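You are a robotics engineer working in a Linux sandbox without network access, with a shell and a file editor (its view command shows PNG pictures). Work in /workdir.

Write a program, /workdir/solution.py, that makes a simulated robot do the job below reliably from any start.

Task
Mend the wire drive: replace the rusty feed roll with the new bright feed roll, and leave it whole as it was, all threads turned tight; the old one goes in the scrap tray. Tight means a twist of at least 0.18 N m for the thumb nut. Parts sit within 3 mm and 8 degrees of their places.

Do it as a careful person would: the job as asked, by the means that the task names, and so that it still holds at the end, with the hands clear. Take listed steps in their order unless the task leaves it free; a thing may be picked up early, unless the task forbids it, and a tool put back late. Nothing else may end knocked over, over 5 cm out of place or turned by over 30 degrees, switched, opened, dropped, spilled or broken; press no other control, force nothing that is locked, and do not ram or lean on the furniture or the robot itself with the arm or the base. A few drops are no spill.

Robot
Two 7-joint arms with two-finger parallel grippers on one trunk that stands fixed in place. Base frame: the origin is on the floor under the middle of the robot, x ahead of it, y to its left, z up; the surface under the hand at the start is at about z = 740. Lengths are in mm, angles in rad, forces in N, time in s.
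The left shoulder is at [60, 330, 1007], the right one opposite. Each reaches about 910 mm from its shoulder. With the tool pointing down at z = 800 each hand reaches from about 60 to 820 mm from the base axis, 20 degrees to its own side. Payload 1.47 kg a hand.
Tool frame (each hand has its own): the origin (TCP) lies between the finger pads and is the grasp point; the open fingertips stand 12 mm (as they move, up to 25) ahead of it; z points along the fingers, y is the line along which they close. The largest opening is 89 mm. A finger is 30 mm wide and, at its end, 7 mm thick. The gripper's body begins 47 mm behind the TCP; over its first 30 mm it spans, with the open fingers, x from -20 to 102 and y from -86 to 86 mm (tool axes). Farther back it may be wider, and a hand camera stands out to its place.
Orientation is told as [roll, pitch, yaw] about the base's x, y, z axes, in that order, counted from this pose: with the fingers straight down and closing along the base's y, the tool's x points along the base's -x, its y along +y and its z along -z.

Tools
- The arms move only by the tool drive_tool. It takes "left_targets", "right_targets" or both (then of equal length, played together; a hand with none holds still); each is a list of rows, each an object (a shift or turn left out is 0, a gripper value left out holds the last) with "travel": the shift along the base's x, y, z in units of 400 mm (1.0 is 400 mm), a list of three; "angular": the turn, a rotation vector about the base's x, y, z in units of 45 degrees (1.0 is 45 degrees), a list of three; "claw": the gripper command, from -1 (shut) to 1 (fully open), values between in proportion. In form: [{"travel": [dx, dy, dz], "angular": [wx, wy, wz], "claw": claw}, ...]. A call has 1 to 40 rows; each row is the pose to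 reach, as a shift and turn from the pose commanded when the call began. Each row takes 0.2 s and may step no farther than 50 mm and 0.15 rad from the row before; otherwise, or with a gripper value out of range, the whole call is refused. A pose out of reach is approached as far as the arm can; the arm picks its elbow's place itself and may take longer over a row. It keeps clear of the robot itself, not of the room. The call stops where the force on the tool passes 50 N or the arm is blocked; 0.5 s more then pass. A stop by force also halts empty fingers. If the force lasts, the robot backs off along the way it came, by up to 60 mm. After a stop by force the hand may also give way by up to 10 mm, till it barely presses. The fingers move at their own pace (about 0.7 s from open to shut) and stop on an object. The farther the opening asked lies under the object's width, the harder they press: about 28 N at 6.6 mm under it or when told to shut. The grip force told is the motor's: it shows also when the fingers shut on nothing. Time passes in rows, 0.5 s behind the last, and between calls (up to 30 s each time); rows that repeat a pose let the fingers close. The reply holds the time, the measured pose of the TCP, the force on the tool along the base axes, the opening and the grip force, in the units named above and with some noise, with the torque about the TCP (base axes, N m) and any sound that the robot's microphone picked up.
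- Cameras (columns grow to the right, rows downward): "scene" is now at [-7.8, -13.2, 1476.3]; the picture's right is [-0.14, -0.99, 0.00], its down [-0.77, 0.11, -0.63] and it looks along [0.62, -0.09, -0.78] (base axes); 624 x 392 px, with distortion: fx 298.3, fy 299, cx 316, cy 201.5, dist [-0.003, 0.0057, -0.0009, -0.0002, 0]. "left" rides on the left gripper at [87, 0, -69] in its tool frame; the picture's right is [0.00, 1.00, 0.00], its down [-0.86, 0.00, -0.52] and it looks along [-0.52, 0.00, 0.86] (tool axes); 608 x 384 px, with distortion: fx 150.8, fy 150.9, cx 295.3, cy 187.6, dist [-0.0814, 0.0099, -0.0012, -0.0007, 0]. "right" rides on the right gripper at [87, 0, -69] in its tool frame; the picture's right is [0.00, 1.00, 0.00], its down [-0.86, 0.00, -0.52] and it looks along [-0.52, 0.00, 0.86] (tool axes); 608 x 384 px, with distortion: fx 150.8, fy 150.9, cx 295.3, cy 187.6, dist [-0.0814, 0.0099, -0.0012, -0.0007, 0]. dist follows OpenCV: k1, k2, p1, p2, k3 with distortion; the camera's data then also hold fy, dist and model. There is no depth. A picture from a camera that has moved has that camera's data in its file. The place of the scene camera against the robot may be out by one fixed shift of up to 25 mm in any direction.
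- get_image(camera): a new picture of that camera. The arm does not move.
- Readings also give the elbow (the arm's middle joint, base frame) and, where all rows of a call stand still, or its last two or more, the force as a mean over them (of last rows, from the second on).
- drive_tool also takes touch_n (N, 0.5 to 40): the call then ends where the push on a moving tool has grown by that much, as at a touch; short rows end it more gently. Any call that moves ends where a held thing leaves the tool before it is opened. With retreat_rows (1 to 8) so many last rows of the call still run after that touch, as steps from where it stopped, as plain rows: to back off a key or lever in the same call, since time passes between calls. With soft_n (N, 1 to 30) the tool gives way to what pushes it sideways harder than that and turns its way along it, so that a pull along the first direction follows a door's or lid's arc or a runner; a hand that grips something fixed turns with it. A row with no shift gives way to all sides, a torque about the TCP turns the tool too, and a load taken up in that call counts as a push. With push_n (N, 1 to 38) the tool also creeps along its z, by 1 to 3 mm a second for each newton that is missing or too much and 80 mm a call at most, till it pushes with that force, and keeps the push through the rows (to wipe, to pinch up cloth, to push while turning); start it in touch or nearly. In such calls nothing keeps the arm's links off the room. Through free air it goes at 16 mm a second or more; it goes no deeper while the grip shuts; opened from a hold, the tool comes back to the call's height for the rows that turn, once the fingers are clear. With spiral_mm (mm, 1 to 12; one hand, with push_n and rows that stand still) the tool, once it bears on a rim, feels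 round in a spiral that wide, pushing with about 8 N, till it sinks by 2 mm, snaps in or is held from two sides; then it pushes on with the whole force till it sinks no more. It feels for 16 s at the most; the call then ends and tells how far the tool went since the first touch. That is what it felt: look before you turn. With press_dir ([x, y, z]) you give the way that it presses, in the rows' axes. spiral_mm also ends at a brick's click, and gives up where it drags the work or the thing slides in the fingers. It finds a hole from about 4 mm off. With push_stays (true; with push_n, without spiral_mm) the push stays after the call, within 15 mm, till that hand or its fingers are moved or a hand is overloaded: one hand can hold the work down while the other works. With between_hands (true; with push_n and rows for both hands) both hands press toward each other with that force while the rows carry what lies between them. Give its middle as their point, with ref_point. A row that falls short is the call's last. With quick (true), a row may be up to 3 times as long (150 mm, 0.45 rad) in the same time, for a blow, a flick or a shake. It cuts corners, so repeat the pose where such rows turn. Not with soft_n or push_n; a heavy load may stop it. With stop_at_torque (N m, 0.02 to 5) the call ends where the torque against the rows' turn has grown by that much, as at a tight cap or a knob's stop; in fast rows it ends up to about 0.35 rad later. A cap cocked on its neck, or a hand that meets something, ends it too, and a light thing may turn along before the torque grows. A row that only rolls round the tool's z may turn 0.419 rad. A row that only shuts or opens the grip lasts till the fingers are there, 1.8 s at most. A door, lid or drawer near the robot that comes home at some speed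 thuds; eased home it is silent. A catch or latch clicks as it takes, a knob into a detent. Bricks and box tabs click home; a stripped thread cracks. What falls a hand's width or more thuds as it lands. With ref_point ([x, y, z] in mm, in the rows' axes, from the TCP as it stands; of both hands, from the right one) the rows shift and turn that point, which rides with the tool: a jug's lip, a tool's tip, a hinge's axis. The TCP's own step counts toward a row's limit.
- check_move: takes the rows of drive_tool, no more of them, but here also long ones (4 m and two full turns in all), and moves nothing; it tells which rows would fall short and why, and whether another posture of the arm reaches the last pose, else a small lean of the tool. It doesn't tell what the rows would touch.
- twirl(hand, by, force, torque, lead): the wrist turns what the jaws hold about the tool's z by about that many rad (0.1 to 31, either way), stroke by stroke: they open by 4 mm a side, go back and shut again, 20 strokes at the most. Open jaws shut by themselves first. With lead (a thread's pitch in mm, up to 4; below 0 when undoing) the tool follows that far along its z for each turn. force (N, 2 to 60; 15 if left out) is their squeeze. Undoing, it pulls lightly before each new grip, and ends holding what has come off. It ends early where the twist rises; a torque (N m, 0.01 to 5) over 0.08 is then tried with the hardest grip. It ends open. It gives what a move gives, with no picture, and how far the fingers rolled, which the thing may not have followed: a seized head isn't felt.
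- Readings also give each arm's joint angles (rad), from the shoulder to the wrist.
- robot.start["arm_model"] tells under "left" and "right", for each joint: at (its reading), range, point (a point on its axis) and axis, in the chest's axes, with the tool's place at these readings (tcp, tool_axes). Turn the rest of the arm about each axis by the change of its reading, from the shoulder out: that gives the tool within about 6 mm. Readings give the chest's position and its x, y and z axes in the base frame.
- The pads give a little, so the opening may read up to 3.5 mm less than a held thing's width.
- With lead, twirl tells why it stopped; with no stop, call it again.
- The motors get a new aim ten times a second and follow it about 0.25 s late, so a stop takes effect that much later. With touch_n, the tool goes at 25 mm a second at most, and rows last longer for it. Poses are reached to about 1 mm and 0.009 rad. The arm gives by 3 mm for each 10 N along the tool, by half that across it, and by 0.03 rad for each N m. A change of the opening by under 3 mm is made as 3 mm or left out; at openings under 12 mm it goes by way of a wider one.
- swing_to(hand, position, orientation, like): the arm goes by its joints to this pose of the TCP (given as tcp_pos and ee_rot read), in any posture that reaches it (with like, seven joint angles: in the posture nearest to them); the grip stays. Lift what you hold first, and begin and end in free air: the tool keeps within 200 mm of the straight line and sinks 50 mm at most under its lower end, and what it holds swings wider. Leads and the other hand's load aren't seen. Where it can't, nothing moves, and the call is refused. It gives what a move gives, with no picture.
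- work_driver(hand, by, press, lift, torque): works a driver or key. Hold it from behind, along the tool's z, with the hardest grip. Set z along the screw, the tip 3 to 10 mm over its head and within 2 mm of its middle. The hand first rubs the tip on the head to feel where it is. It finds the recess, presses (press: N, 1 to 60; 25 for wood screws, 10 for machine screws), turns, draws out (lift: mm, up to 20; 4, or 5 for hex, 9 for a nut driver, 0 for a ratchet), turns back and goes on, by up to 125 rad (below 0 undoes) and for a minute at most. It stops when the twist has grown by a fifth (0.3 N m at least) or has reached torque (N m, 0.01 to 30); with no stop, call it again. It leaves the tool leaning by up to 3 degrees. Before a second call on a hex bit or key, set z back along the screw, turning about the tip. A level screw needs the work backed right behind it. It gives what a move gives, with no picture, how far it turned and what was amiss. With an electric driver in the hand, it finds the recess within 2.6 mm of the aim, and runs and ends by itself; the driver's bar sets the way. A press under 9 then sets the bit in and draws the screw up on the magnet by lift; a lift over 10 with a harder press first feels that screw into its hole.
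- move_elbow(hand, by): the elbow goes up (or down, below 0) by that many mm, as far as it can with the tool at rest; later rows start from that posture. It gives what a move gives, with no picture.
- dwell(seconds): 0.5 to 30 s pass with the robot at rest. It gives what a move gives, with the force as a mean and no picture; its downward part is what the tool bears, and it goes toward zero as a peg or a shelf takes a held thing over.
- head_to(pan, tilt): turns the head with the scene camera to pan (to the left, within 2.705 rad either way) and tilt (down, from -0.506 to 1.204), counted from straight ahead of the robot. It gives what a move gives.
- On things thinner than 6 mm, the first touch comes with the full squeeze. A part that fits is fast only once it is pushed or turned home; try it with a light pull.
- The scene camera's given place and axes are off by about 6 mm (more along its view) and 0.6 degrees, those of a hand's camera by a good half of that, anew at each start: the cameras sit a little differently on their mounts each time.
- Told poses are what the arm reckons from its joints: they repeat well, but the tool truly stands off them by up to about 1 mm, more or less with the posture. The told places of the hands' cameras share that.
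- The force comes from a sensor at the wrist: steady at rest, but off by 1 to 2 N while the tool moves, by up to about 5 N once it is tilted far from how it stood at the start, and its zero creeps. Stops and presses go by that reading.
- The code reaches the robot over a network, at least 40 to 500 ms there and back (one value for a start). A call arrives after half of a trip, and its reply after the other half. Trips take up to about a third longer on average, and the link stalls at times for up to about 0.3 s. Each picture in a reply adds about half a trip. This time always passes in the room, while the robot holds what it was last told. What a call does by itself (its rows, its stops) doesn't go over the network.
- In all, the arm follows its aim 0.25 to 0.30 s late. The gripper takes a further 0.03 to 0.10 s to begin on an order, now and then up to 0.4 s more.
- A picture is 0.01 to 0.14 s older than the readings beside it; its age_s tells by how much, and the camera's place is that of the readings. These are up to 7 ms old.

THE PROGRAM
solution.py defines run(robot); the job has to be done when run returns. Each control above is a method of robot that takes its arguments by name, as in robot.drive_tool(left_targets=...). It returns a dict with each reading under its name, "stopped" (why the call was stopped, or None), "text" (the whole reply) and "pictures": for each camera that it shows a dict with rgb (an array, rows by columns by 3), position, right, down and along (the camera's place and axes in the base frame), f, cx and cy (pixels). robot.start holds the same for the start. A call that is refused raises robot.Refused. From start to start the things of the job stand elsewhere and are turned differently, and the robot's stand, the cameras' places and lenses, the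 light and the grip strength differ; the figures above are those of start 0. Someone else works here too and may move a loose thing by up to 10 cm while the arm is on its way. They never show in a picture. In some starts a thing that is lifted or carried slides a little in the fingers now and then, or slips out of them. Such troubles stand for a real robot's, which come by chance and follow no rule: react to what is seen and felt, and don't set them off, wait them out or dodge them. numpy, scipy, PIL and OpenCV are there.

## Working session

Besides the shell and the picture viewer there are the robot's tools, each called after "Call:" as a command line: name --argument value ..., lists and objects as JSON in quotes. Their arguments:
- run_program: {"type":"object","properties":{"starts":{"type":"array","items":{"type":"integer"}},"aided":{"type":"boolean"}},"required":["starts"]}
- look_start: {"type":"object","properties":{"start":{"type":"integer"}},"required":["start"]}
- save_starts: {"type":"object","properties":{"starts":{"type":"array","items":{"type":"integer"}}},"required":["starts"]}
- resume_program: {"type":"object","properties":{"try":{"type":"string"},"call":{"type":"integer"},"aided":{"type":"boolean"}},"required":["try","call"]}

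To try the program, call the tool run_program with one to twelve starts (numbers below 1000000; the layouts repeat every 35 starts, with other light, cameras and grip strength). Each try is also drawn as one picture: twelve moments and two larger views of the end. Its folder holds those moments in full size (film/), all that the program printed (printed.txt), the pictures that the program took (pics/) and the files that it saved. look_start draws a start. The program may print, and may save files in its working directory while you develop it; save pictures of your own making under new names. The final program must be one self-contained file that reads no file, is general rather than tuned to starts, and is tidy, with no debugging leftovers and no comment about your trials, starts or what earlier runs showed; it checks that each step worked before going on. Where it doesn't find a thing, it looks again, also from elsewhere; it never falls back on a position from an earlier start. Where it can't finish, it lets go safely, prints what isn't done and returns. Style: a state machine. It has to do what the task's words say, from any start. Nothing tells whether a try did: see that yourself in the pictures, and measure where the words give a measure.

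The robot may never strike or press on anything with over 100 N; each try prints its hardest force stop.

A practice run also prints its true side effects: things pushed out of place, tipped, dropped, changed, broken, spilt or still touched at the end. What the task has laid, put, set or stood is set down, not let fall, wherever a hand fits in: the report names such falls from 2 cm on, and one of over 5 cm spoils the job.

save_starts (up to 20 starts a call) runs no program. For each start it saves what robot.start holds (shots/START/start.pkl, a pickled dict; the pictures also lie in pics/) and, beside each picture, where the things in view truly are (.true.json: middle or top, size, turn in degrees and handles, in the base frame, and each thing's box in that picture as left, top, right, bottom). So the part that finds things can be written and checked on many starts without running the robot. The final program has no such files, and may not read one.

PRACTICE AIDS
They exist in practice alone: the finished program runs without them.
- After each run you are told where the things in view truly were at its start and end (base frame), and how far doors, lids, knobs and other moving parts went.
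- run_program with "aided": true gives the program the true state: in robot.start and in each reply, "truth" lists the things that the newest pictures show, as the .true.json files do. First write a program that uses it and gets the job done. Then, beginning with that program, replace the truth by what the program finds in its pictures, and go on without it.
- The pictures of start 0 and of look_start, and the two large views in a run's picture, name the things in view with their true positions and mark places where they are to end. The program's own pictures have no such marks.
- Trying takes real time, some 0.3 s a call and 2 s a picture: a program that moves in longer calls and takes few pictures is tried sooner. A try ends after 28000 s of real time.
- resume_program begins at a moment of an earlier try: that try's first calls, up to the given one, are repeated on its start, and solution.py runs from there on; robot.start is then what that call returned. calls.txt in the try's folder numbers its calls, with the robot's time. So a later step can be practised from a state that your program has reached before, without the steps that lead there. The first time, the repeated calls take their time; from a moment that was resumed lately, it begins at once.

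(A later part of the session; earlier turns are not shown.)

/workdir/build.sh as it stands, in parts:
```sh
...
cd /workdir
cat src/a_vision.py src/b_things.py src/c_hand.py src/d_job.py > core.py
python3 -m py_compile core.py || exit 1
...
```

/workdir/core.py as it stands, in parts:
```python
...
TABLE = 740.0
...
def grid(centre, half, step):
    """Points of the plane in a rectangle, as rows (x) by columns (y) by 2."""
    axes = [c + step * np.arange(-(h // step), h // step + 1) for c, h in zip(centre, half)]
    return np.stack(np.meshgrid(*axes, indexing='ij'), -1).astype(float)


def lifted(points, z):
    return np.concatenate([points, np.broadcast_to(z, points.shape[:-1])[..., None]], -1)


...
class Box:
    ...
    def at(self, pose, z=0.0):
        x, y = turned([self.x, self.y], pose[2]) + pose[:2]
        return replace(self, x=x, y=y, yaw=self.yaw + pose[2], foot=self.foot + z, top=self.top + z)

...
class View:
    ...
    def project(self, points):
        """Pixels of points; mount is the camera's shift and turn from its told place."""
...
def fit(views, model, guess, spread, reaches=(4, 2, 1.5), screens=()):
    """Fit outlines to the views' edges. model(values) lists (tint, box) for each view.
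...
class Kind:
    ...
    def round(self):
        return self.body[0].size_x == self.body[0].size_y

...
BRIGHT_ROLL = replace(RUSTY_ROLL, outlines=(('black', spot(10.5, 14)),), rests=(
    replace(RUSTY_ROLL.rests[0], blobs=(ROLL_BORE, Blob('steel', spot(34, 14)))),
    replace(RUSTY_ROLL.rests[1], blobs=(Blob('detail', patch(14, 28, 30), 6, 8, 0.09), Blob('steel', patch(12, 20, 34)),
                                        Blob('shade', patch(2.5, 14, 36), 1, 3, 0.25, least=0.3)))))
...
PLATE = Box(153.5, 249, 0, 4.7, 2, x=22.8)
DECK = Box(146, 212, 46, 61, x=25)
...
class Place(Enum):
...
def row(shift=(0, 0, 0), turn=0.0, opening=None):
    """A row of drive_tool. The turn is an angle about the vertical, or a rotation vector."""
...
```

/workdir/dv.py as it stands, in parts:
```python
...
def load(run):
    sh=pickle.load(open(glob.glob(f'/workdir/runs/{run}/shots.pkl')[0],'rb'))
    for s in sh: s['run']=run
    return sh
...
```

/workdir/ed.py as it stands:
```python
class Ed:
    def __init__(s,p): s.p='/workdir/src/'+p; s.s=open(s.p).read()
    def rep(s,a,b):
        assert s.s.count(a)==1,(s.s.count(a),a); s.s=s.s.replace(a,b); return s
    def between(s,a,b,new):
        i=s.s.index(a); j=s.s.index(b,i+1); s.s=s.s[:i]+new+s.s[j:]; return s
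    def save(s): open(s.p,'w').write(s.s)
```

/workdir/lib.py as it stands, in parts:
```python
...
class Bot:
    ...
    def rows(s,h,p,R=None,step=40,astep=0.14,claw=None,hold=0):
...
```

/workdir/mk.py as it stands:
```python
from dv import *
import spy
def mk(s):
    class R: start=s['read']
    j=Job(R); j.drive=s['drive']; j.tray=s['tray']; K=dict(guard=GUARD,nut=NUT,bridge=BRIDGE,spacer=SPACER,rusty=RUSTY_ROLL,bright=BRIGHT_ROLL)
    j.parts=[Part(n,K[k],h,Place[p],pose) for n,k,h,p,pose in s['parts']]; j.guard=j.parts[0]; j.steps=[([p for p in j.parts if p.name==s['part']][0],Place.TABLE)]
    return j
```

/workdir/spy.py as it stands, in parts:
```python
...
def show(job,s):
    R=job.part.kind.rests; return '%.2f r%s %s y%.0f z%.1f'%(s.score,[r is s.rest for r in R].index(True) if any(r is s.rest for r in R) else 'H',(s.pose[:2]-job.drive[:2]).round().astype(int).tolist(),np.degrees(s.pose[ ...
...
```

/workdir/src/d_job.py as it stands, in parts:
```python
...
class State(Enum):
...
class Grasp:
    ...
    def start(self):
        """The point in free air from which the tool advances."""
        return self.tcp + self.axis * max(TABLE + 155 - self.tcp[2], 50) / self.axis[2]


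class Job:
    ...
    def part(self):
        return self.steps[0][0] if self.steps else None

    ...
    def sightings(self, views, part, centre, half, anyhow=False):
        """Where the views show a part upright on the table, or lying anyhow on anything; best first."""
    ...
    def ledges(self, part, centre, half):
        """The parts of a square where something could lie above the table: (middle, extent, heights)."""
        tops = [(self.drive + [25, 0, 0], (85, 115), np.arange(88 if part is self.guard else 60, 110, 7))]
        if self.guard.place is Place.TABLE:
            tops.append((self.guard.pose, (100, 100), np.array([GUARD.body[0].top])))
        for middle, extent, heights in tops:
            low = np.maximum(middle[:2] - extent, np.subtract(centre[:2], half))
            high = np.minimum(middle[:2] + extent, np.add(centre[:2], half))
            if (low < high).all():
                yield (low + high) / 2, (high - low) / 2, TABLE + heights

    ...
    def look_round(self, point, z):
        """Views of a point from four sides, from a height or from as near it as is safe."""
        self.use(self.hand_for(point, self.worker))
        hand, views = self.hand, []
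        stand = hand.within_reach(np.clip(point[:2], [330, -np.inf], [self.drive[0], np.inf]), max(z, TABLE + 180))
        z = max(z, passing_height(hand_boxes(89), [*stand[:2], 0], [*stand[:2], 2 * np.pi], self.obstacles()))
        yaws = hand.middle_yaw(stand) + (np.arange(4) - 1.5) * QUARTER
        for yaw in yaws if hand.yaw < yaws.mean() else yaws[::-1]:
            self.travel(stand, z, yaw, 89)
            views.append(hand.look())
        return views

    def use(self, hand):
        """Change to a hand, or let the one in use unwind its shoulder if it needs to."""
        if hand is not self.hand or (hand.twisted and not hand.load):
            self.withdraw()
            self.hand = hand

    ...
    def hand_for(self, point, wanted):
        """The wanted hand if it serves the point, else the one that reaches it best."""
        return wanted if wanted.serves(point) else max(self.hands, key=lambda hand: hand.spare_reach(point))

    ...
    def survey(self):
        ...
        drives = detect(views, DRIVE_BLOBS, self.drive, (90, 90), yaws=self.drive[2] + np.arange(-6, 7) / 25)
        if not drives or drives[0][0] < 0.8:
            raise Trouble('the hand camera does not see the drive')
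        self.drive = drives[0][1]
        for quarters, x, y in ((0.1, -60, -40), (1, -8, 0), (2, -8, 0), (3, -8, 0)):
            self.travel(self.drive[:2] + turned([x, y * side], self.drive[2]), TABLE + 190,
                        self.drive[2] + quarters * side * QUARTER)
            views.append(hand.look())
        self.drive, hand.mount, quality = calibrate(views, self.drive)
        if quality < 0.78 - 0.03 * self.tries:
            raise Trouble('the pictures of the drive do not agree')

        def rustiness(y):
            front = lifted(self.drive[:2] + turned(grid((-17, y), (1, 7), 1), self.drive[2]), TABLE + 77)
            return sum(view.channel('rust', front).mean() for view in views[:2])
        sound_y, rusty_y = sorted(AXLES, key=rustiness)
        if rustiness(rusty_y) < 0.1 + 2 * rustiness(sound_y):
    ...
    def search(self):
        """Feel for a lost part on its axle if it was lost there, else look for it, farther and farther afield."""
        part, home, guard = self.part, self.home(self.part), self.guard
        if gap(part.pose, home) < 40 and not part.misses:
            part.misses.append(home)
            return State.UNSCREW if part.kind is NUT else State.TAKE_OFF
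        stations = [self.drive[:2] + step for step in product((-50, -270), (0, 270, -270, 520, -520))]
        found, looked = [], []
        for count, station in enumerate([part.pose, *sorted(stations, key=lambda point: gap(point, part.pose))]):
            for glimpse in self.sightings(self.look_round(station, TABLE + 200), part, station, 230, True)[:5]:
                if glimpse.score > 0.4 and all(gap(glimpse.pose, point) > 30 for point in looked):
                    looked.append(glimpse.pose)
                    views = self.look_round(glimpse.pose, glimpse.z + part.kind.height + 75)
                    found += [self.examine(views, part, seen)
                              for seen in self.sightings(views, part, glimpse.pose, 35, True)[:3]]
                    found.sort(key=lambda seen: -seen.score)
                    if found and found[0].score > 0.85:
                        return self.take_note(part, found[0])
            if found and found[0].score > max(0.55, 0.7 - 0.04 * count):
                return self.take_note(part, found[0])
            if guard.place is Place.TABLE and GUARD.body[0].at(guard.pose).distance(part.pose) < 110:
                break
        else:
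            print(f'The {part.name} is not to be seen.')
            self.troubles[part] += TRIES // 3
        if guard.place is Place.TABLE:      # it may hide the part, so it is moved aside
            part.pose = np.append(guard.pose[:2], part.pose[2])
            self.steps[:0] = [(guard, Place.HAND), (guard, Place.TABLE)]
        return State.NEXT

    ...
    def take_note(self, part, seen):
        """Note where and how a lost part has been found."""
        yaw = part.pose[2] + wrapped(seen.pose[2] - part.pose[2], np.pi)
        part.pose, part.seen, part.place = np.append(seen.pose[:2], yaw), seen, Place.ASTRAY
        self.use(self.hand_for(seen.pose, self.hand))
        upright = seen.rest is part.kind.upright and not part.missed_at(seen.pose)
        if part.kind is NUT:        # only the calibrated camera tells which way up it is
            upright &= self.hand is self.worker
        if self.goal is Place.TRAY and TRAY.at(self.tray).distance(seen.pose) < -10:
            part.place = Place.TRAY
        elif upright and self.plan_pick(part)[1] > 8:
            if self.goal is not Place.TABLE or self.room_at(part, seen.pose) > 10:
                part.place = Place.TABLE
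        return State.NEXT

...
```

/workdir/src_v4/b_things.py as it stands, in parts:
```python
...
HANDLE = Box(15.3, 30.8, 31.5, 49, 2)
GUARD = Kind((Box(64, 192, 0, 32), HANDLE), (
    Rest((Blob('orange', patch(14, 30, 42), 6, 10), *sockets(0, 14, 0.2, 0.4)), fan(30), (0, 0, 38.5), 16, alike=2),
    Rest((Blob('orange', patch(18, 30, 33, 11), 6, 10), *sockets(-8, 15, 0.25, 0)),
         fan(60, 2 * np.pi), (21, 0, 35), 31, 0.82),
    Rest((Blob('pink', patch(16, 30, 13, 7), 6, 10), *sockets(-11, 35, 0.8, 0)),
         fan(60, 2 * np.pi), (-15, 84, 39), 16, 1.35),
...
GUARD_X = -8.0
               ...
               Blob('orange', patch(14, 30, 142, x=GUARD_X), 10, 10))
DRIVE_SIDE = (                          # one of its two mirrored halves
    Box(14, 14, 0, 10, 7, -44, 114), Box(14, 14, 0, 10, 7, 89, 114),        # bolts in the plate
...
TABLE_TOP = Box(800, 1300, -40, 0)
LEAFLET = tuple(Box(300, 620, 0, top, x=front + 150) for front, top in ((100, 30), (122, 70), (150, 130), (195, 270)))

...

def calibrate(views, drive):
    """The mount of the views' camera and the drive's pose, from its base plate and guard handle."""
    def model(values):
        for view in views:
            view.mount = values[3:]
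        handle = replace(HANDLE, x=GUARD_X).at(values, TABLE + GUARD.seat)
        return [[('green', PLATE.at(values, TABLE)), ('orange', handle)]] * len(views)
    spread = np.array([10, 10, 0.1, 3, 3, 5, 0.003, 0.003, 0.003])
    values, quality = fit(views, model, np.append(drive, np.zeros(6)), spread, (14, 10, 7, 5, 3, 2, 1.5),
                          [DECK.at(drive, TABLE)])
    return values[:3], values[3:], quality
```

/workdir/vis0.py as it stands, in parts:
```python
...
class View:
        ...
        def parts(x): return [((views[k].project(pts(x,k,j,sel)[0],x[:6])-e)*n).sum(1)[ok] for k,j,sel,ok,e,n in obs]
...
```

View /workdir/v/a.png

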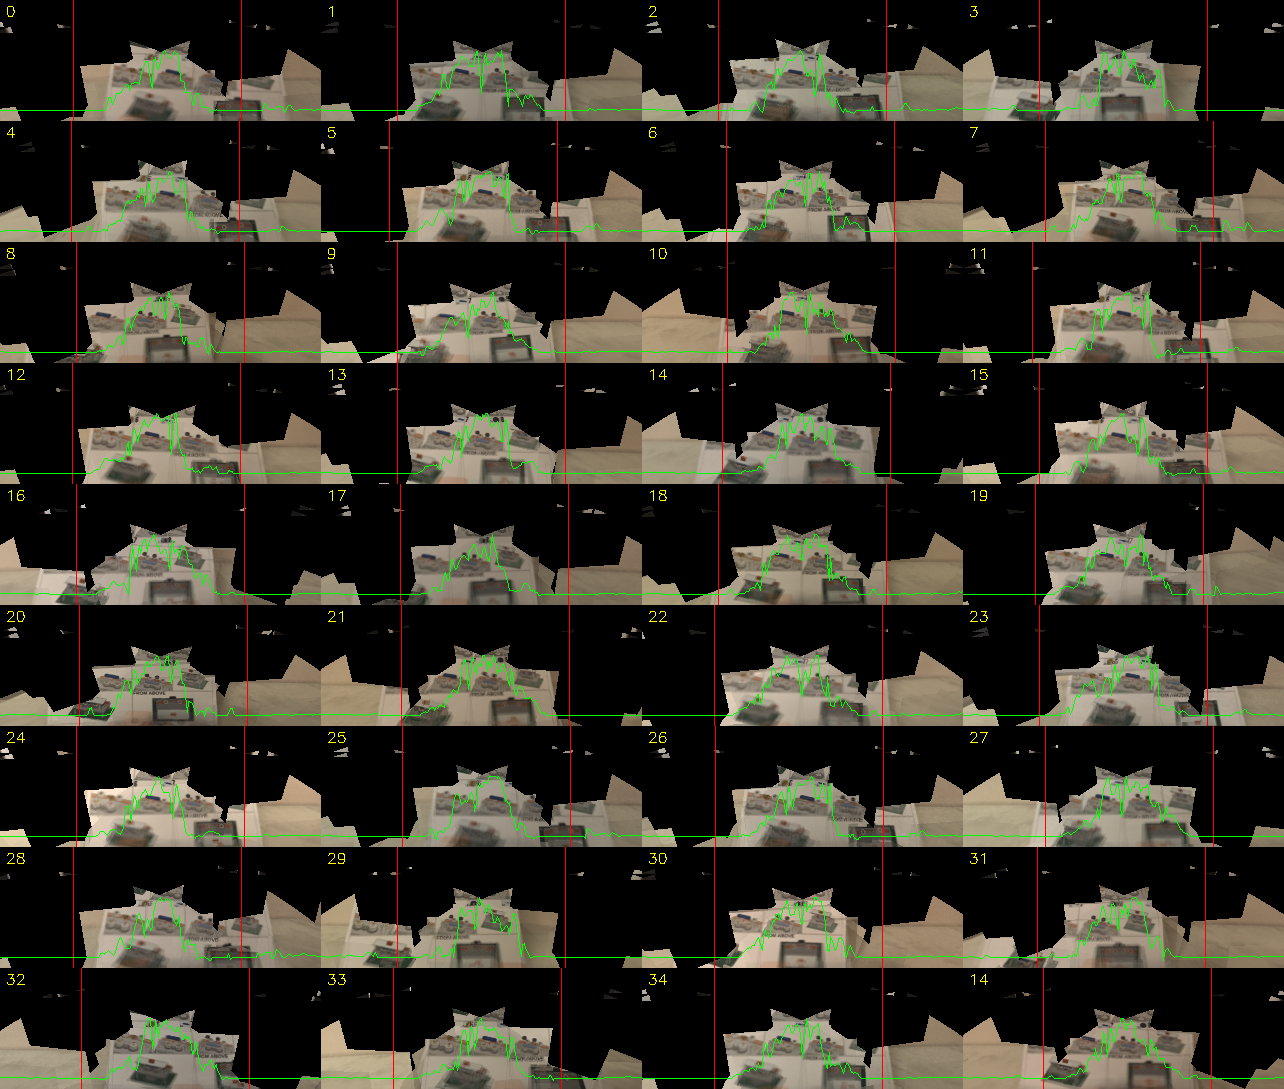

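```bash
cd /workdir && cat > t33.py <<'E'
from dv import *
from multiprocessing import Pool
import os,time
def cal(views, drive, sp):
    def model(values):
        for view in views:
            view.mount = values[3:]
        return [[('green', PLATE.at(values, TABLE))]] * len(views)
    spread = np.array(sp)
    values, quality = fit(views, model, np.append(drive, np.zeros(6)), spread, (14, 10, 7, 5, 3, 2, 1.5), [DECK.at(drive, TABLE)])
    return values[:3], values[3:], quality
def work(run):
    sh=load(run); sv=[s for s in sh if s['state']=='survey'][-5:]
    later=[s for s in sh if s['state']!='survey' and s['cam']==sv[0]['cam']][0]
    drive=later['drive']; V=[view(s,np.zeros(6)) for s in (sv[0],*sv[2:])]
    d,m,q=cal(V,drive,[10, 10, 0.1, 3, 3, 5, 0.003, 0.003, 0.003])
    # error on the table, around the tool's axis
    v=V[1]; P=lifted(grid(v.tool[0][:2],(90,90),30),745); 
    def err(m):
        v.mount=later['mount']; a=v.project(P); v.mount=m; return np.linalg.norm(v.project(P)-a,axis=-1).max()
    return run,later['mount'][:3],m[:3]-later['mount'][:3],q,err(m),err(np.zeros(6))
if __name__=='__main__':
    runs=sorted(os.path.basename(r) for r in glob.glob('runs/03[012]_start*'))
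    with Pool(2) as pool: out=pool.map(work,runs)
    for o in out: print(*o[:3],'q %.2f px %.2f uncal %.2f'%o[3:])
E
time OMP_NUM_THREADS=1 python3 t33.py
```

```text
030_start140 [0.25 0.22 1.24] [-0.26  0.25 -0.36] q 1.00 px 0.40 uncal 0.91
030_start141 [ 0.37  2.03 -6.94] [0.78 0.57 1.76] q 1.00 px 0.80 uncal 2.72
030_start142 [-0.68  1.35  4.98] [ 0.48 -0.56  0.22] q 1.00 px 0.28 uncal 3.16
030_start143 [ 0.25 -0.39  8.85] [0.76 0.77 0.3 ] q 1.00 px 0.39 uncal 5.34
030_start144 [ 1.51  0.65 -4.48] [ 0.39 -0.71  0.15] q 1.00 px 0.38 uncal 3.19
030_start145 [ 0.76 -2.08  5.64] [ 0.98 -0.7  -0.43] q 1.00 px 0.33 uncal 2.79
030_start146 [4.21 0.97 5.51] [1.2  0.22 0.55] q 1.00 px 0.43 uncal 6.40
030_start147 [-0.53 -0.17 -6.29] [0.74 0.47 0.4 ] q 1.00 px 0.26 uncal 2.64
030_start148 [ 1.65  0.15 -0.74] [ 0.88 -0.21  0.64] q 1.00 px 0.38 uncal 1.99
030_start149 [-1.95 -1.55 -3.08] [0.84 0.43 0.48] q 1.00 px 0.27 uncal 2.16
030_start150 [ 1.09 -2.02 -0.83] [0.42 0.2  0.4 ] q 1.00 px 0.23 uncal 1.82
030_start151 [ 0.64 -1.55  7.23] [0.52 0.16 0.29] q 1.00 px 0.25 uncal 3.83
031_start152 [ 1.25 -0.98  2.28] [1.68 0.08 0.69] q 1.00 px 0.45 uncal 3.09
031_start153 [ 0.91  0.07 10.55] [0.51 0.09 0.22] q 1.00 px 0.23 uncal 6.24
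031_start154 [-1.53  1.71  1.27] [0.45 0.4  0.38] q 1.00 px 0.24 uncal 2.34
031_start155 [-0.39  0.    1.77] [ 2.25  0.01 -0.5 ] q 1.00 px 0.43 uncal 1.84
031_start156 [-1.74  1.28 -4.4 ] [2.37 0.47 0.53] q 1.00 px 0.39 uncal 1.75
031_start157 [0.75 2.77 6.29] [ 0.91  0.88 -0.05] q 1.00 px 0.35 uncal 6.07
031_start158 [ 0.59  0.34 -3.07] [-0.93  0.81  1.  ] q 1.00 px 0.44 uncal 1.26
031_start159 [-2.11 -0.19 -2.41] [ 0.64 -0.37  0.06] q 1.00 px 0.22 uncal 1.76
031_start160 [-1.1   2.55 -2.03] [ 1.6  -0.38  0.93] q 1.00 px 0.63 uncal 1.95
031_start161 [ 1.79 -0.36 -1.61] [0.1  0.48 0.83] q 0.97 px 0.47 uncal 1.77
031_start162 [-1.46 -0.14 -5.36] [-0.27 -0.54  0.  ] q 1.00 px 0.10 uncal 3.56
031_start163 [ 0.57  0.53 -7.7 ] [ 1.   -0.51  0.36] q 1.00 px 0.31 uncal 4.11
032_start164 [0.44 0.2  5.63] [-0.1  -0.48 -0.47] q 1.00 px 0.24 uncal 2.79
032_start165 [-0.91  4.2   5.68] [ 0.72  0.14 -0.47] q 1.00 px 0.31 uncal 5.60
032_start166 [0.34 3.31 0.03] [1.29 0.02 0.87] q 1.00 px 0.47 uncal 3.17
032_start167 [0.95 0.84 0.56] [ 0.39 -0.16 -0.11] q 0.96 px 0.35 uncal 1.46
032_start168 [ 0.26 -0.52  4.03] [-0.33  1.37  0.12] q 1.00 px 0.31 uncal 2.75
032_start169 [ 0.81 -1.49  7.33] [ 0.69 -0.36 -0.08] q 1.00 px 0.10 uncal 3.51
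032_start170 [ 1.11  1.12 -4.02] [-0.59 -0.02  0.29] q 1.00 px 0.30 uncal 1.66
032_start171 [ 1.54  1.97 -1.12] [-1.43 -0.69 -0.31] q 1.00 px 0.33 uncal 0.84
032_start172 [ 2.82 -3.19 -1.31] [0.03 0.04 0.25] q 1.00 px 0.15 uncal 3.26
032_start173 [-2.26 -4.76  1.66] [0.56 0.27 0.77] q 1.00 px 0.39 uncal 2.65
032_start174 [-3.1   1.43 -0.57] [ 0.46 -0.11  0.71] q 1.00 px 0.38 uncal 2.20
032_start189 [ 2.25  1.56 -2.85] [-0.31 -0.34  0.62] q 0.98 px 0.48 uncal 2.35
real	0m9.107s
user	0m15.913s
sys	0m0.292s
```

```bash
cd /workdir && grep -n "seen\|TROUBLE\|##" runs/032_start189/log.txt | sed -n 20,90p | cut -c1-160
```

```text
342:## RESCUE new roll
349:!! TROUBLE the fingers shut to 0.0 mm on the new roll
351:## RECOVER new roll
353:## SEARCH new roll
491:   seen 0.90 r1 [97, -45] y-15 z78.0 ASTRAY
492:## RESCUE new roll
499:!! TROUBLE the fingers shut to 0.0 mm on the new roll
501:## RECOVER new roll
503:## SEARCH new roll
563:   seen 0.80 r1 [103, -12] y-0 z60.0 ASTRAY
564:## RESCUE new roll
571:!! TROUBLE the fingers shut to 0.0 mm on the new roll
573:## RECOVER new roll
575:## SEARCH new roll
711:   seen 0.74 r1 [97, -45] y-15 z78.0 ASTRAY
712:## RESCUE new roll
719:!! TROUBLE the fingers shut to 0.0 mm on the new roll
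721:## RECOVER new roll
723:## SEARCH new roll
850:   seen 0.63 r1 [103, -12] y-0 z60.0 ASTRAY
851:## RESCUE new roll
858:!! TROUBLE the fingers shut to 0.0 mm on the new roll
860:## RECOVER new roll
862:## SEARCH new roll
1097:   seen 0.57 r1 [83, 210] y-30 z0.0 ASTRAY
1098:## RESCUE new roll
1103:## DRAG new roll
1108:## SEARCH new roll
1161:   seen 0.85 r1 [97, -8] y-0 z74.0 ASTRAY
1162:## RESCUE new roll
1169:!! TROUBLE the fingers shut to 0.0 mm on the new roll
1171:## GIVE_UP new roll
1173:## FINISH new roll
```

```bash
cd /workdir && cp -r src src_v5 && cat > e5.py <<'E'
from ed import Ed
Ed('b_things.py').rep("((100, 30), (122, 70), (150, 130), (195, 270))","((125, 30), (140, 70), (160, 130), (195, 270))").between("def calibrate(views, drive):","    spread = np.array([10, 10, 0.1",'''def calibrate(views, drive, outlines):
    """The drive's pose and the mount of the views' camera, from outlines of the drive, and how well they fit."""
    def model(values):
        for view in views:
            view.mount = values[3:]
        return [[(tint, box.at(values, TABLE)) for tint, box in outlines]] * len(views)
''').rep('''DRIVE_SIDE = (  ''','''PLATE_OUTLINE = ('green', PLATE)
HANDLE_OUTLINE = ('orange', HANDLE.at([GUARD_X, 0, 0], GUARD.seat))
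DRIVE_SIDE = (  ''').save()
Ed('d_job.py').rep("calibrate(views, self.drive)","calibrate(views, self.drive, (PLATE_OUTLINE, HANDLE_OUTLINE))").rep(
"(self.drive + [25, 0, 0], (85, 115),","(self.drive + [10, 0, 0], (70, 115),").rep('''        """Views of a point from four sides, from a height or from as near it as is safe."""
        self.use(self.hand_for(point, self.worker))
        hand, views''','''        """Views of a point from four sides, from a height or from as near it as is safe."""
        hand, views''').rep('''    def use(self, hand):
''','''    def inspect(self, point, z):
        """Look round a point with the hand that suits it, calibrating that hand's camera first if need be."""
        self.use(self.hand_for(point, self.worker))
        if not self.hand.mount.any():
            _, mount, quality = calibrate(self.look_round(self.drive, TABLE + 190), self.drive, (PLATE_OUTLINE,))
            if quality > 0.7:
                self.hand.mount = mount
        return self.look_round(point, z)

    def use(self, hand):
''').rep("self.sightings(self.look_round(station,","self.sightings(self.inspect(station,").rep("views = self.look_round(glimpse.pose,","views = self.inspect(glimpse.pose,").save()
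E
python3 e5.py && ./build.sh dev && cat > t34.py <<'E'
from mk import *
sh=load('032_start189')
i=8
while i+3<len(sh):
    g=sh[i:i+4]; i+=4
    p=np.array(g[0]['read'][g[0]['cam']+'_tcp_pos'])
    if g[0]['cam']=='right' and abs(p[0]-668)<10 and abs(p[1]+50)<80 and i<150:
        j=mk(g[0]); V=[view(s) for s in g]
        print(i-4,g[0]['n'],p,' | '.join(spy.show(j,s) for s in j.sightings(V,j.part,j.drive+[50,0,0],120,True)[:4]))
E
python3 t34.py; cat put.py; cat drop2.py
```

```text
12 178 [667.9  -1.  917.3] 0.50 r1 [-26, -88] y-0 z100.0 | 0.50 r0 [58, -38] y-0 z90.0 | 0.46 r1 [2, 116] y-90 z0.0 | 0.46 r1 [80, 84] y75 z74.0
16 186 [667.6 -35.8 893. ] 0.80 r1 [64, -42] y-90 z90.0 | 0.61 r0 [76, -36] y-0 z90.0 | 0.58 r1 [72, 114] y-30 z0.0 | 0.57 r1 [14, 114] y-15 z0.0
20 194 [664.7   6.7 909.5] 0.79 r1 [76, -20] y-90 z90.0 | 0.48 r1 [20, -60] y-30 z70.0 | 0.48 r1 [-20, -104] y45 z60.0 | 0.48 r1 [80, 86] y75 z74.0
52 270 [667.8 -88.2 917. ] 0.61 r1 [-12, -96] y-90 z109.0 | 0.49 r0 [4, 8] y-0 z70.0 | 0.46 r1 [10, -116] y15 z4.7 | 0.46 r1 [58, 120] y60 z4.7
64 307 [667.7 -92.2 940.2] 0.54 r1 [82, 116] y75 z6.0 | 0.52 r0 [6, 8] y45 z70.0 | 0.50 r0 [6, 62] y45 z70.0 | 0.44 r1 [20, -114] y-30 z4.7
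76 331 [667.9 -94.  918.7] 0.48 r0 [6, 64] y45 z70.0 | 0.47 r0 [-10, 48] y45 z96.0 | 0.46 r0 [6, 8] y45 z70.0 | 0.46 r1 [44, -118] y90 z0.0
84 351 [668.4 -41.8 899.1] 0.64 r1 [22, 118] y90 z0.0 | 0.60 r1 [86, 112] y-0 z6.0 | 0.53 r0 [78, -38] y45 z90.0 | 0.52 r1 [-44, -80] y-0 z60.0
96 379 [668.1  -0.3 919.5] 0.51 r1 [-26, -88] y-0 z100.0 | 0.48 r1 [2, 118] y90 z0.0 | 0.45 r0 [60, -38] y45 z90.0 | 0.45 r1 [80, 84] y75 z74.0
108 403 [ 660.9 -103.3  898.9] 0.70 r0 [74, 18] y45 z90.0 | 0.57 r1 [80, 62] y120 z78.0 | 0.56 r0 [10, 54] y45 z84.0 | 0.49 r0 [-14, 42] y45 z96.0
116 419 [ 668.2 -129.6  906.8] 0.66 r0 [6, 60] y45 z70.0 | 0.48 r0 [6, -64] y45 z70.0 | 0.45 r0 [4, 6] y45 z70.0 | 0.39 r0 [74, -52] y45 z88.0
120 434 [668.2 -95.2 940. ] 0.54 r1 [66, 116] y-75 z4.7 | 0.51 r0 [6, 8] y-15 z70.0 | 0.50 r0 [6, 62] y-15 z70.0 | 0.47 r1 [-4, 116] y-105 z4.7
132 458 [667.9 -74.  919. ] 0.56 r1 [8, -116] y60 z4.7 | 0.51 r1 [-6, 116] y-105 z4.7 | 0.47 r0 [4, 8] y-15 z70.0 | 0.46 r1 [36, -112] y-30 z4.7
144 493 [667.6 -61.4 940.1] 0.64 r1 [12, -114] y-0 z0.0 | 0.59 r1 [38, -112] y-90 z4.7 | 0.52 r1 [4, 116] y-75 z0.0 | 0.46 r0 [6, 8] y-0 z70.0
"""experiment: a part is let go at a chosen awkward place"""
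import sys; sys.path.insert(0,'/workdir')
import core, spy, numpy as np
from core import *
def run(robot):
    rng=np.random.default_rng(int(abs(robot.start['left_tcp_pos'][0]*1000+robot.start['right_tcp_pos'][1]*77))%100000+SEED)
    def prepare(sp,job):
        lay=job.lay; nxt=job.next; done=set()
        def mylay():
            p=job.part; hand=job.hand
            key=[k for k in SPOTS if k in p.name]
            if p in done or not key: return lay()
            done.add(p); L=SPOTS[key[0]]; x,y,a=L[rng.integers(len(L))]
            pose=np.append(job.drive[:2]+turned([x,y],job.drive[2]),0); yaw=job.drive[2]+hand.side*QUARTER+a*hand.side
            job.bring(pose,TABLE+130,yaw); hand.feel_to(TABLE+62,3)
            print('PUT',p.name,x,y,a,sp.n,hand.position[2])
            hand.grip(hand.width+9) if False else hand.link.call('drive_tool',**{hand.name+'_targets':[row(opening=hand.width+9)]})
            raise Dropped('put')
        def mynext():
            if job.part.name==STOP[0] and job.goal.name==STOP[1] or sp.n>CALLS: job.steps.clear(); return State.FINISH
            return nxt()
        job.lay=mylay; job.next=mynext
    spy.run(core,robot,prepare)
"""experiment: the fingers let go at random moments; the program has to cope"""
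import sys; sys.path.insert(0,'/workdir')
import core, spy, numpy as np
from core import *
def run(robot):
    rng=np.random.default_rng(int(abs(robot.start['left_tcp_pos'][0]*1000+robot.start['right_tcp_pos'][1]*77))%100000+SEED)
    def prepare(sp,job):
        done=set(); real=sp.r
        class R:
            def __getattr__(s,name): return getattr(real,name)
            def drive_tool(s,**k):
                hand=job.hand; key=hand.name+'_targets'; rows=k[key]
                if sp.n>CALLS and job.steps: print('cut off at',job.part.name); job.steps.clear(); raise Trouble('end')
                if job.steps and STOP and job.part.name==STOP[0] and job.goal.name==STOP[1]: job.steps.clear(); raise Trouble('end of experiment')
                if not hand.load or hand.askew or len(k)>1 or sp.state not in('lay','seat','scrap') or len(rows)<8: return real.drive_tool(**k)
                tag=(hand.load.name,job.goal.name)
                if tag in done or not any(w in ' '.join(tag) for w in WHAT): return real.drive_tool(**k)
                done.add(tag)
                P=np.array([hand.aim+np.array(r['travel'])*400 for r in rows])
                w=np.where(P[:,2]>850,1.0,0.25)*np.r_[1,np.linalg.norm(np.diff(P,axis=0),axis=1)>3]; i=rng.choice(len(rows),p=w/w.sum())
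                back=rng.uniform(0,1); prev=np.array(rows[i-1]['travel']) if i else np.zeros(3)
                last=dict(rows[i],travel=list(np.array(rows[i]['travel'])*(1-back)+prev*back))
                if i: last['angular']=list(np.array(rows[i]['angular'])*(1-back)+np.array(rows[i-1]['angular'])*back)
                else: last['angular']=[0,0,0]
                op=(hand.width+9)/44.4-1; new=[dict(r) for r in rows[:i]]+[dict(last,claw=op)]*2
                real.drive_tool(**{key:new}); real.dwell(seconds=1); r=dict(real.drive_tool(**{key:[row(opening=0)]})); r['stopped']='the held thing left the tool'
                print('DROP',tag[0],tag[1][:3],(np.array(r[hand.name+'_tcp_pos'])-[*job.drive[:2],740]).round().astype(int).tolist(),sp.n)
                return r
        sp.r=R()
    spy.run(core,robot,prepare)
```

```bash
cd /workdir && cat > e5.py <<'E'
from ed import Ed
Ed('d_job.py').rep("""        tops = [(self.drive + [10, 0, 0], (70, 115), np.arange(88 if part is self.guard else 60, 110, 7))]
""","""        depth = 55 if part.kind is BRIGHT_ROLL else 85      # the pressure rollers at the back look just like it
        tops = [(self.drive + [depth - 60, 0, 0], (depth, 115), np.arange(88 if part is self.guard else 60, 110, 7))]
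""").save()
E
python3 e5.py && ./build.sh dev && python3 t34.py | cut -c1-130 && cat > helper.py <<'E'
"""experiment: only the new roll is fetched; the first carry loses it"""
import sys; sys.path.insert(0,'/workdir')
import core, spy, numpy as np
from core import *
def run(robot):
    rng=np.random.default_rng(int(abs(robot.start['left_tcp_pos'][0]*1000+robot.start['right_tcp_pos'][1]*77))%100000+SEED)
    def prepare(sp,job):
        real=sp.r; done=[]; nxt=job.next
        def mynext():
            if len(job.steps)>3: job.steps[:]=[(job.parts[-1],Place.FITTED)]
            if sp.n>CALLS: job.steps.clear(); print('CUT'); return State.GIVE_UP
            st=nxt()
            if st is State.SEAT and done:
                print('IN WORKER HAND',sp.n,job.hand.width,job.hand.askew); job.steps[:]=[(job.parts[-1],Place.TABLE)]; return State.LAY
            return st
        job.next=mynext
        class R:
            def __getattr__(s,name): return getattr(real,name)
            def drive_tool(s,**k):
                hand=job.hand; key=hand.name+'_targets'; rows=k[key]
                if done or not hand.load or hand.askew or len(k)>1 or sp.state not in('lay','seat') or len(rows)<5: return real.drive_tool(**k)
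                done.append(1)
                i=rng.integers(0,max(2,len(rows)//2))
                op=(hand.width+9)/44.4-1; new=[dict(r) for r in rows[:i]]+[dict(rows[i],claw=op)]*2
                real.drive_tool(**{key:new}); real.dwell(seconds=1); r=dict(real.drive_tool(**{key:[row(opening=0)]})); r['stopped']='the held thing left the tool'
                print('DROP',hand.name,(np.array(r[hand.name+'_tcp_pos'])-[*job.drive[:2],740]).round().astype(int).tolist(),sp.n)
                return r
        sp.r=R()
    spy.run(core,robot,prepare)
E
(echo "SEED=1; CALLS=200"; cat helper.py) > solution.py
```

```text
12 178 [667.9  -1.  917.3] 0.54 r1 [-25, -88] y-0 z100.0 | 0.46 r1 [2, 116] y-90 z0.0 | 0.41 r1 [-12, -120] y45 z4.7 | 0.38 r0 [9,
16 186 [667.6 -35.8 893. ] 0.58 r1 [72, 114] y-30 z0.0 | 0.57 r1 [14, 114] y-15 z0.0 | 0.55 r1 [1, -86] y-90 z109.0 | 0.53 r1 [-43
20 194 [664.7   6.7 909.5] 0.48 r1 [-21, -104] y30 z60.0 | 0.45 r1 [2, 118] y-90 z0.0
52 270 [667.8 -88.2 917. ] 0.62 r1 [-13, -96] y60 z109.0 | 0.48 r0 [5, 8] y-0 z70.0 | 0.46 r1 [10, -116] y15 z4.7 | 0.46 r1 [58, 1
64 307 [667.7 -92.2 940.2] 0.54 r1 [82, 116] y75 z6.0 | 0.52 r0 [5, 8] y45 z70.0 | 0.51 r0 [7, 62] y45 z70.0 | 0.44 r1 [20, -114] 
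76 331 [667.9 -94.  918.7] 0.48 r0 [7, 62] y45 z70.0 | 0.46 r0 [5, 6] y45 z70.0 | 0.46 r1 [44, -118] y90 z0.0 | 0.41 r1 [-8, 118] 
84 351 [668.4 -41.8 899.1] 0.64 r1 [22, 118] y90 z0.0 | 0.60 r1 [86, 112] y-0 z6.0 | 0.54 r1 [-43, -80] y-0 z60.0 | 0.47 r1 [18, -
96 379 [668.1  -0.3 919.5] 0.52 r1 [-25, -88] y-0 z100.0 | 0.48 r1 [2, 118] y90 z0.0 | 0.39 r1 [-16, -120] y-45 z4.7 | 0.37 r0 [9,
108 403 [ 660.9 -103.3  898.9] 0.51 r0 [9, 54] y45 z84.0 | 0.49 r0 [-13, 42] y45 z96.0 | 0.46 r0 [1, 6] y45 z70.0 | 0.43 r1 [20, -
116 419 [ 668.2 -129.6  906.8] 0.66 r0 [7, 60] y45 z70.0 | 0.49 r0 [5, -64] y45 z70.0 | 0.48 r0 [-11, 40] y45 z96.0 | 0.45 r0 [5, 
120 434 [668.2 -95.2 940. ] 0.54 r1 [66, 116] y-75 z4.7 | 0.51 r0 [7, 62] y-15 z70.0 | 0.50 r0 [5, 8] y-15 z70.0 | 0.47 r1 [-4, 11
132 458 [667.9 -74.  919. ] 0.56 r1 [8, -116] y60 z4.7 | 0.51 r1 [-6, 116] y-105 z4.7 | 0.48 r0 [5, 8] y-15 z70.0 | 0.46 r1 [36, -
144 493 [667.6 -61.4 940.1] 0.64 r1 [12, -114] y-0 z0.0 | 0.59 r1 [38, -112] y-90 z4.7 | 0.52 r1 [4, 116] y-75 z0.0 | 0.46 r0 [5, 
```

Call:
run_program --starts '[189,14,49,154,10,45,27,167]' --aided true

```text
start 189: the program ran to its end; ended at 170 s after 89 calls; force stops 0; side effects: none; picture: runs/033_start189/film.png
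truly, at the start (base frame, mm): bright feed roll middle [668.0, -17.0, 817.0], turned -90.0 degrees; bright feed roll middle [756.0, 187.0, 747.0], turned -41.0 degrees; axle bridge middle [668.0, -50.0, 841.0], turned -90.0 degrees; thumb nut middle [668.0, -17.0, 853.0], turned -90.0 degrees; thumb nut middle [668.0, -83.0, 853.0], turned -90.0 degrees; finger guard middle [660.0, -50.0, 865.0], turned -90.0 degrees; rusty feed roll middle [668.0, -83.0, 817.0], turned -90.0 degrees; scrap top [638.0, -310.0, 744.0], turned -90.0 degrees; scrap tray middle [638.0, -310.0, 755.0], turned -90.0 degrees
truly, at the end (base frame, mm): bright feed roll middle [668.0, -17.0, 817.0], turned -90.0 degrees; bright feed roll middle [559.0, 131.0, 747.0], turned 35.0 degrees; brass spacer middle [668.0, -83.0, 830.0], turned -90.0 degrees; axle bridge middle [668.0, -50.0, 841.0], turned -90.0 degrees; thumb nut middle [668.0, -17.0, 853.0], turned -90.0 degrees; thumb nut middle [668.0, -83.0, 853.0], turned -90.0 degrees; finger guard middle [660.0, -50.0, 865.0], turned -90.0 degrees; rusty feed roll middle [668.0, -83.0, 817.0], turned -90.0 degrees; scrap top [638.0, -310.0, 744.0], turned -90.0 degrees
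DROP left [54, 226, 52] 21
!! 22 lay the new roll has left the fingers
  seen 49 1.36 r0 [85, 236] y4 z-1.4 ASTRAY
  seen 77 1.45 r0 [-110, 189] y-87 z-0.9 TABLE
IN WORKER HAND 82 36.8 False
left: 0

start 14: the program ran to its end; ended at 165 s after 91 calls; force stops 0; side effects: none; picture: runs/033_start14/film.png
truly, at the start (base frame, mm): bright feed roll middle [668.0, -17.0, 817.0], turned -90.0 degrees; bright feed roll middle [756.0, 187.0, 747.0], turned -41.0 degrees; axle bridge middle [668.0, -50.0, 841.0], turned -90.0 degrees; thumb nut middle [668.0, -17.0, 853.0], turned -90.0 degrees; thumb nut middle [668.0, -83.0, 853.0], turned -90.0 degrees; finger guard middle [660.0, -50.0, 865.0], turned -90.0 degrees; rusty feed roll middle [668.0, -83.0, 817.0], turned -90.0 degrees; scrap top [638.0, -310.0, 744.0], turned -90.0 degrees; scrap tray middle [638.0, -310.0, 755.0], turned -90.0 degrees
truly, at the end (base frame, mm): bright feed roll middle [668.0, -17.0, 817.0], turned -90.0 degrees; bright feed roll middle [557.0, 130.0, 747.0], turned 39.0 degrees; brass spacer middle [668.0, -83.0, 830.0], turned -90.0 degrees; axle bridge middle [668.0, -50.0, 841.0], turned -90.0 degrees; thumb nut middle [668.0, -17.0, 853.0], turned -90.0 degrees; thumb nut middle [668.0, -83.0, 853.0], turned -90.0 degrees; finger guard middle [660.0, -50.0, 865.0], turned -90.0 degrees; rusty feed roll middle [668.0, -83.0, 817.0], turned -90.0 degrees; scrap top [638.0, -310.0, 744.0], turned -90.0 degrees
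DROP left [84, 238, 52] 21
!! 22 lay the new roll has left the fingers
  seen 49 1.41 r0 [94, 237] y0 z0.1 ASTRAY
  seen 79 1.53 r0 [-112, 188] y-88 z-0.5 TABLE
IN WORKER HAND 84 36.4 False
left: 0

start 49: the program ran to its end; ended at 187 s after 94 calls; force stops 0; side effects: none; picture: runs/033_start49/film.png
truly, at the start (base frame, mm): bright feed roll middle [668.0, -17.0, 817.0], turned -90.0 degrees; bright feed roll middle [756.0, 187.0, 747.0], turned -41.0 degrees; axle bridge middle [668.0, -50.0, 841.0], turned -90.0 degrees; thumb nut middle [668.0, -17.0, 853.0], turned -90.0 degrees; thumb nut middle [668.0, -83.0, 853.0], turned -90.0 degrees; finger guard middle [660.0, -50.0, 865.0], turned -90.0 degrees; rusty feed roll middle [668.0, -83.0, 817.0], turned -90.0 degrees; scrap top [638.0, -310.0, 744.0], turned -90.0 degrees
truly, at the end (base frame, mm): bright feed roll middle [668.0, -17.0, 817.0], turned -90.0 degrees; bright feed roll middle [559.0, 131.0, 747.0], turned -38.0 degrees; brass spacer middle [668.0, -83.0, 830.0], turned -90.0 degrees; axle bridge middle [668.0, -50.0, 841.0], turned -90.0 degrees; thumb nut middle [668.0, -17.0, 853.0], turned -90.0 degrees; thumb nut middle [668.0, -83.0, 853.0], turned -90.0 degrees; finger guard middle [660.0, -50.0, 865.0], turned -90.0 degrees; rusty feed roll middle [668.0, -83.0, 817.0], turned -90.0 degrees; scrap top [638.0, -310.0, 744.0], turned -90.0 degrees
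!! 22 pick the fingers shut to 0.0 mm on the new roll
  seen 47 1.39 r0 [32, 228] y-0 z-1.1 TABLE
DROP left [32, 228, 51] 52
!! 53 lay the new roll has left the fingers
  seen 72 1.42 r0 [32, 228] y0 z-0.8 TABLE
IN WORKER HAND 87 36.4 False
left: 0

start 154: the program ran to its end; ended at 119 s after 71 calls; force stops 0; side effects: none; picture: runs/033_start154/film.png
truly, at the start (base frame, mm): bright feed roll middle [668.0, -17.0, 817.0], turned -90.0 degrees; bright feed roll middle [756.0, 187.0, 747.0], turned -41.0 degrees; axle bridge middle [668.0, -50.0, 841.0], turned -90.0 degrees; thumb nut middle [668.0, -17.0, 853.0], turned -90.0 degrees; thumb nut middle [668.0, -83.0, 853.0], turned -90.0 degrees; finger guard middle [660.0, -50.0, 865.0], turned -90.0 degrees; rusty feed roll middle [668.0, -83.0, 817.0], turned -90.0 degrees; scrap top [638.0, -310.0, 744.0], turned -90.0 degrees
truly, at the end (base frame, mm): bright feed roll middle [668.0, -17.0, 817.0], turned -90.0 degrees; bright feed roll middle [558.0, 130.0, 747.0], turned -4.0 degrees; brass spacer middle [668.0, -83.0, 830.0], turned -90.0 degrees; axle bridge middle [668.0, -50.0, 841.0], turned -90.0 degrees; thumb nut middle [668.0, -17.0, 853.0], turned -90.0 degrees; thumb nut middle [668.0, -83.0, 853.0], turned -90.0 degrees; finger guard middle [660.0, -50.0, 865.0], turned -90.0 degrees; rusty feed roll middle [668.0, -83.0, 817.0], turned -90.0 degrees; scrap top [638.0, -310.0, 744.0], turned -90.0 degrees
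DROP left [61, 228, 52] 21
!! 22 lay the new roll has left the fingers
  seen 49 1.38 r0 [83, 238] y5 z-0.8 TABLE
IN WORKER HAND 64 36.7 False
left: 0

start 10: the program ran to its end; ended at 120 s after 71 calls; force stops 0; side effects: none; picture: runs/033_start10/film.png
truly, at the start (base frame, mm): bright feed roll middle [668.0, -67.0, 817.0], turned -90.0 degrees; bright feed roll middle [675.0, 124.0, 747.0], turned -139.0 degrees; axle bridge middle [668.0, -100.0, 841.0], turned -90.0 degrees; thumb nut middle [668.0, -67.0, 853.0], turned -90.0 degrees; thumb nut middle [668.0, -133.0, 853.0], turned -90.0 degrees; finger guard middle [660.0, -100.0, 865.0], turned -90.0 degrees; rusty feed roll middle [668.0, -133.0, 817.0], turned -90.0 degrees; scrap top [638.0, -360.0, 744.0], turned -90.0 degrees
truly, at the end (base frame, mm): bright feed roll middle [668.0, -67.0, 817.0], turned -90.0 degrees; brass spacer middle [668.0, -67.0, 830.0], turned -90.0 degrees; bright feed roll middle [572.0, 124.0, 747.0], turned -134.0 degrees; brass spacer middle [668.0, -133.0, 830.0], turned -90.0 degrees; axle bridge middle [668.0, -100.0, 841.0], turned -90.0 degrees; thumb nut middle [668.0, -67.0, 853.0], turned -90.0 degrees; thumb nut middle [668.0, -133.0, 853.0], turned -90.0 degrees; finger guard middle [660.0, -100.0, 865.0], turned -90.0 degrees; rusty feed roll middle [668.0, -133.0, 817.0], turned -90.0 degrees; scrap top [638.0, -360.0, 744.0], turned -90.0 degrees
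DROP left [6, 226, 52] 21
!! 22 lay the new roll has left the fingers
  seen 49 1.43 r0 [6, 224] y0 z-0.5 TABLE
IN WORKER HAND 64 36.0 False
left: 0

start 45: the program ran to its end; ended at 130 s after 71 calls; force stops 0; side effects: none; picture: runs/033_start45/film.png
truly, at the start (base frame, mm): bright feed roll middle [668.0, -67.0, 817.0], turned -90.0 degrees; bright feed roll middle [675.0, 124.0, 747.0], turned -139.0 degrees; axle bridge middle [668.0, -100.0, 841.0], turned -90.0 degrees; thumb nut middle [668.0, -67.0, 853.0], turned -90.0 degrees; thumb nut middle [668.0, -133.0, 853.0], turned -90.0 degrees; finger guard middle [660.0, -100.0, 865.0], turned -90.0 degrees; rusty feed roll middle [668.0, -133.0, 817.0], turned -90.0 degrees; scrap top [638.0, -360.0, 744.0], turned -90.0 degrees
truly, at the end (base frame, mm): bright feed roll middle [668.0, -67.0, 817.0], turned -90.0 degrees; brass spacer middle [668.0, -67.0, 830.0], turned -90.0 degrees; bright feed roll middle [573.0, 110.0, 747.0], turned -125.0 degrees; brass spacer middle [668.0, -133.0, 830.0], turned -90.0 degrees; axle bridge middle [668.0, -100.0, 841.0], turned -90.0 degrees; thumb nut middle [668.0, -67.0, 853.0], turned -90.0 degrees; thumb nut middle [668.0, -133.0, 853.0], turned -90.0 degrees; finger guard middle [660.0, -100.0, 865.0], turned -90.0 degrees; rusty feed roll middle [668.0, -133.0, 817.0], turned -90.0 degrees; scrap top [638.0, -360.0, 744.0], turned -90.0 degrees
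DROP left [-20, 217, 99] 21
!! 22 lay the new roll has left the fingers
  seen 49 1.49 r0 [2, 227] y0 z-1.8 TABLE
IN WORKER HAND 64 36.7 False
left: 0

start 27: the program ran to its end; ended at 127 s after 71 calls; force stops 0; side effects: none; picture: runs/033_start27/film.png
truly, at the start (base frame, mm): bright feed roll middle [668.0, -67.0, 817.0], turned -90.0 degrees; bright feed roll middle [653.0, 105.0, 747.0], turned -96.0 degrees; axle bridge middle [668.0, -100.0, 841.0], turned -90.0 degrees; thumb nut middle [668.0, -67.0, 853.0], turned -90.0 degrees; thumb nut middle [668.0, -133.0, 853.0], turned -90.0 degrees; finger guard middle [660.0, -100.0, 865.0], turned -90.0 degrees; rusty feed roll middle [668.0, -133.0, 817.0], turned -90.0 degrees; scrap top [638.0, -360.0, 744.0], turned -90.0 degrees
truly, at the end (base frame, mm): bright feed roll middle [668.0, -67.0, 817.0], turned -90.0 degrees; brass spacer middle [668.0, -67.0, 830.0], turned -90.0 degrees; bright feed roll middle [573.0, 109.0, 747.0], turned -58.0 degrees; brass spacer middle [668.0, -133.0, 830.0], turned -90.0 degrees; axle bridge middle [668.0, -100.0, 841.0], turned -90.0 degrees; thumb nut middle [668.0, -67.0, 853.0], turned -90.0 degrees; thumb nut middle [668.0, -133.0, 853.0], turned -90.0 degrees; finger guard middle [660.0, -100.0, 865.0], turned -90.0 degrees; rusty feed roll middle [668.0, -133.0, 817.0], turned -90.0 degrees; scrap top [638.0, -360.0, 744.0], turned -90.0 degrees
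DROP left [-42, 206, 52] 21
!! 22 lay the new roll has left the fingers
  seen 49 1.26 r0 [-16, 205] y8 z-2.4 TABLE
IN WORKER HAND 64 36.9 False
left: 0

start 167: the program ran to its end; ended at 159 s after 94 calls; force stops 0; side effects: none; picture: runs/033_start167/film.png
truly, at the start (base frame, mm): bright feed roll middle [668.0, -67.0, 817.0], turned -90.0 degrees; bright feed roll middle [653.0, 105.0, 747.0], turned -97.0 degrees; axle bridge middle [668.0, -100.0, 841.0], turned -90.0 degrees; thumb nut middle [668.0, -67.0, 853.0], turned -90.0 degrees; thumb nut middle [668.0, -133.0, 853.0], turned -90.0 degrees; finger guard middle [660.0, -100.0, 865.0], turned -90.0 degrees; rusty feed roll middle [668.0, -133.0, 817.0], turned -90.0 degrees; scrap top [638.0, -360.0, 744.0], turned -90.0 degrees; scrap tray middle [638.0, -360.0, 755.0], turned -90.0 degrees
truly, at the end (base frame, mm): bright feed roll middle [668.0, -67.0, 817.0], turned -90.0 degrees; brass spacer middle [668.0, -67.0, 830.0], turned -90.0 degrees; bright feed roll middle [572.0, 125.0, 747.0], turned -95.0 degrees; brass spacer middle [668.0, -133.0, 830.0], turned -90.0 degrees; axle bridge middle [668.0, -100.0, 841.0], turned -90.0 degrees; thumb nut middle [668.0, -67.0, 853.0], turned -90.0 degrees; thumb nut middle [668.0, -133.0, 853.0], turned -90.0 degrees; finger guard middle [660.0, -100.0, 865.0], turned -90.0 degrees; rusty feed roll middle [668.0, -133.0, 817.0], turned -90.0 degrees; scrap top [638.0, -360.0, 744.0], turned -90.0 degrees
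DROP left [-17, 206, 52] 21
!! 22 lay the new roll has left the fingers
  seen 49 1.42 r0 [-14, 206] y0 z-2.0 TABLE
!! 55 pick the fingers shut to 0.0 mm on the new roll
  seen 72 1.45 r0 [4, 286] y0 z-1.9 TABLE
IN WORKER HAND 87 36.9 False
left: 0
```

```bash
cd /workdir && cat > e5.py <<'E'
from ed import Ed
Ed('d_job.py').rep("# only the calibrated camera tells which way up it is","# only the worker's camera is exact enough to tell which way up it is").save()
E
python3 e5.py && ./build.sh final && awk 'length>120' solution.py; python3 -m pyflakes solution.py 2>&1 | head; grep -n "open(\|pickle\|truth\|import" solution.py; wc -l solution.py; cp -r src src_v6
```

```text
python3.13: No module named pyflakes
7:from collections import Counter
8:from dataclasses import dataclass, field, replace
9:from enum import Enum, auto
10:from functools import lru_cache
11:from itertools import product
13:import cv2
14:import numpy as np
15:from scipy.optimize import least_squares
16:from scipy.spatial.transform import Rotation
1639 solution.py
```

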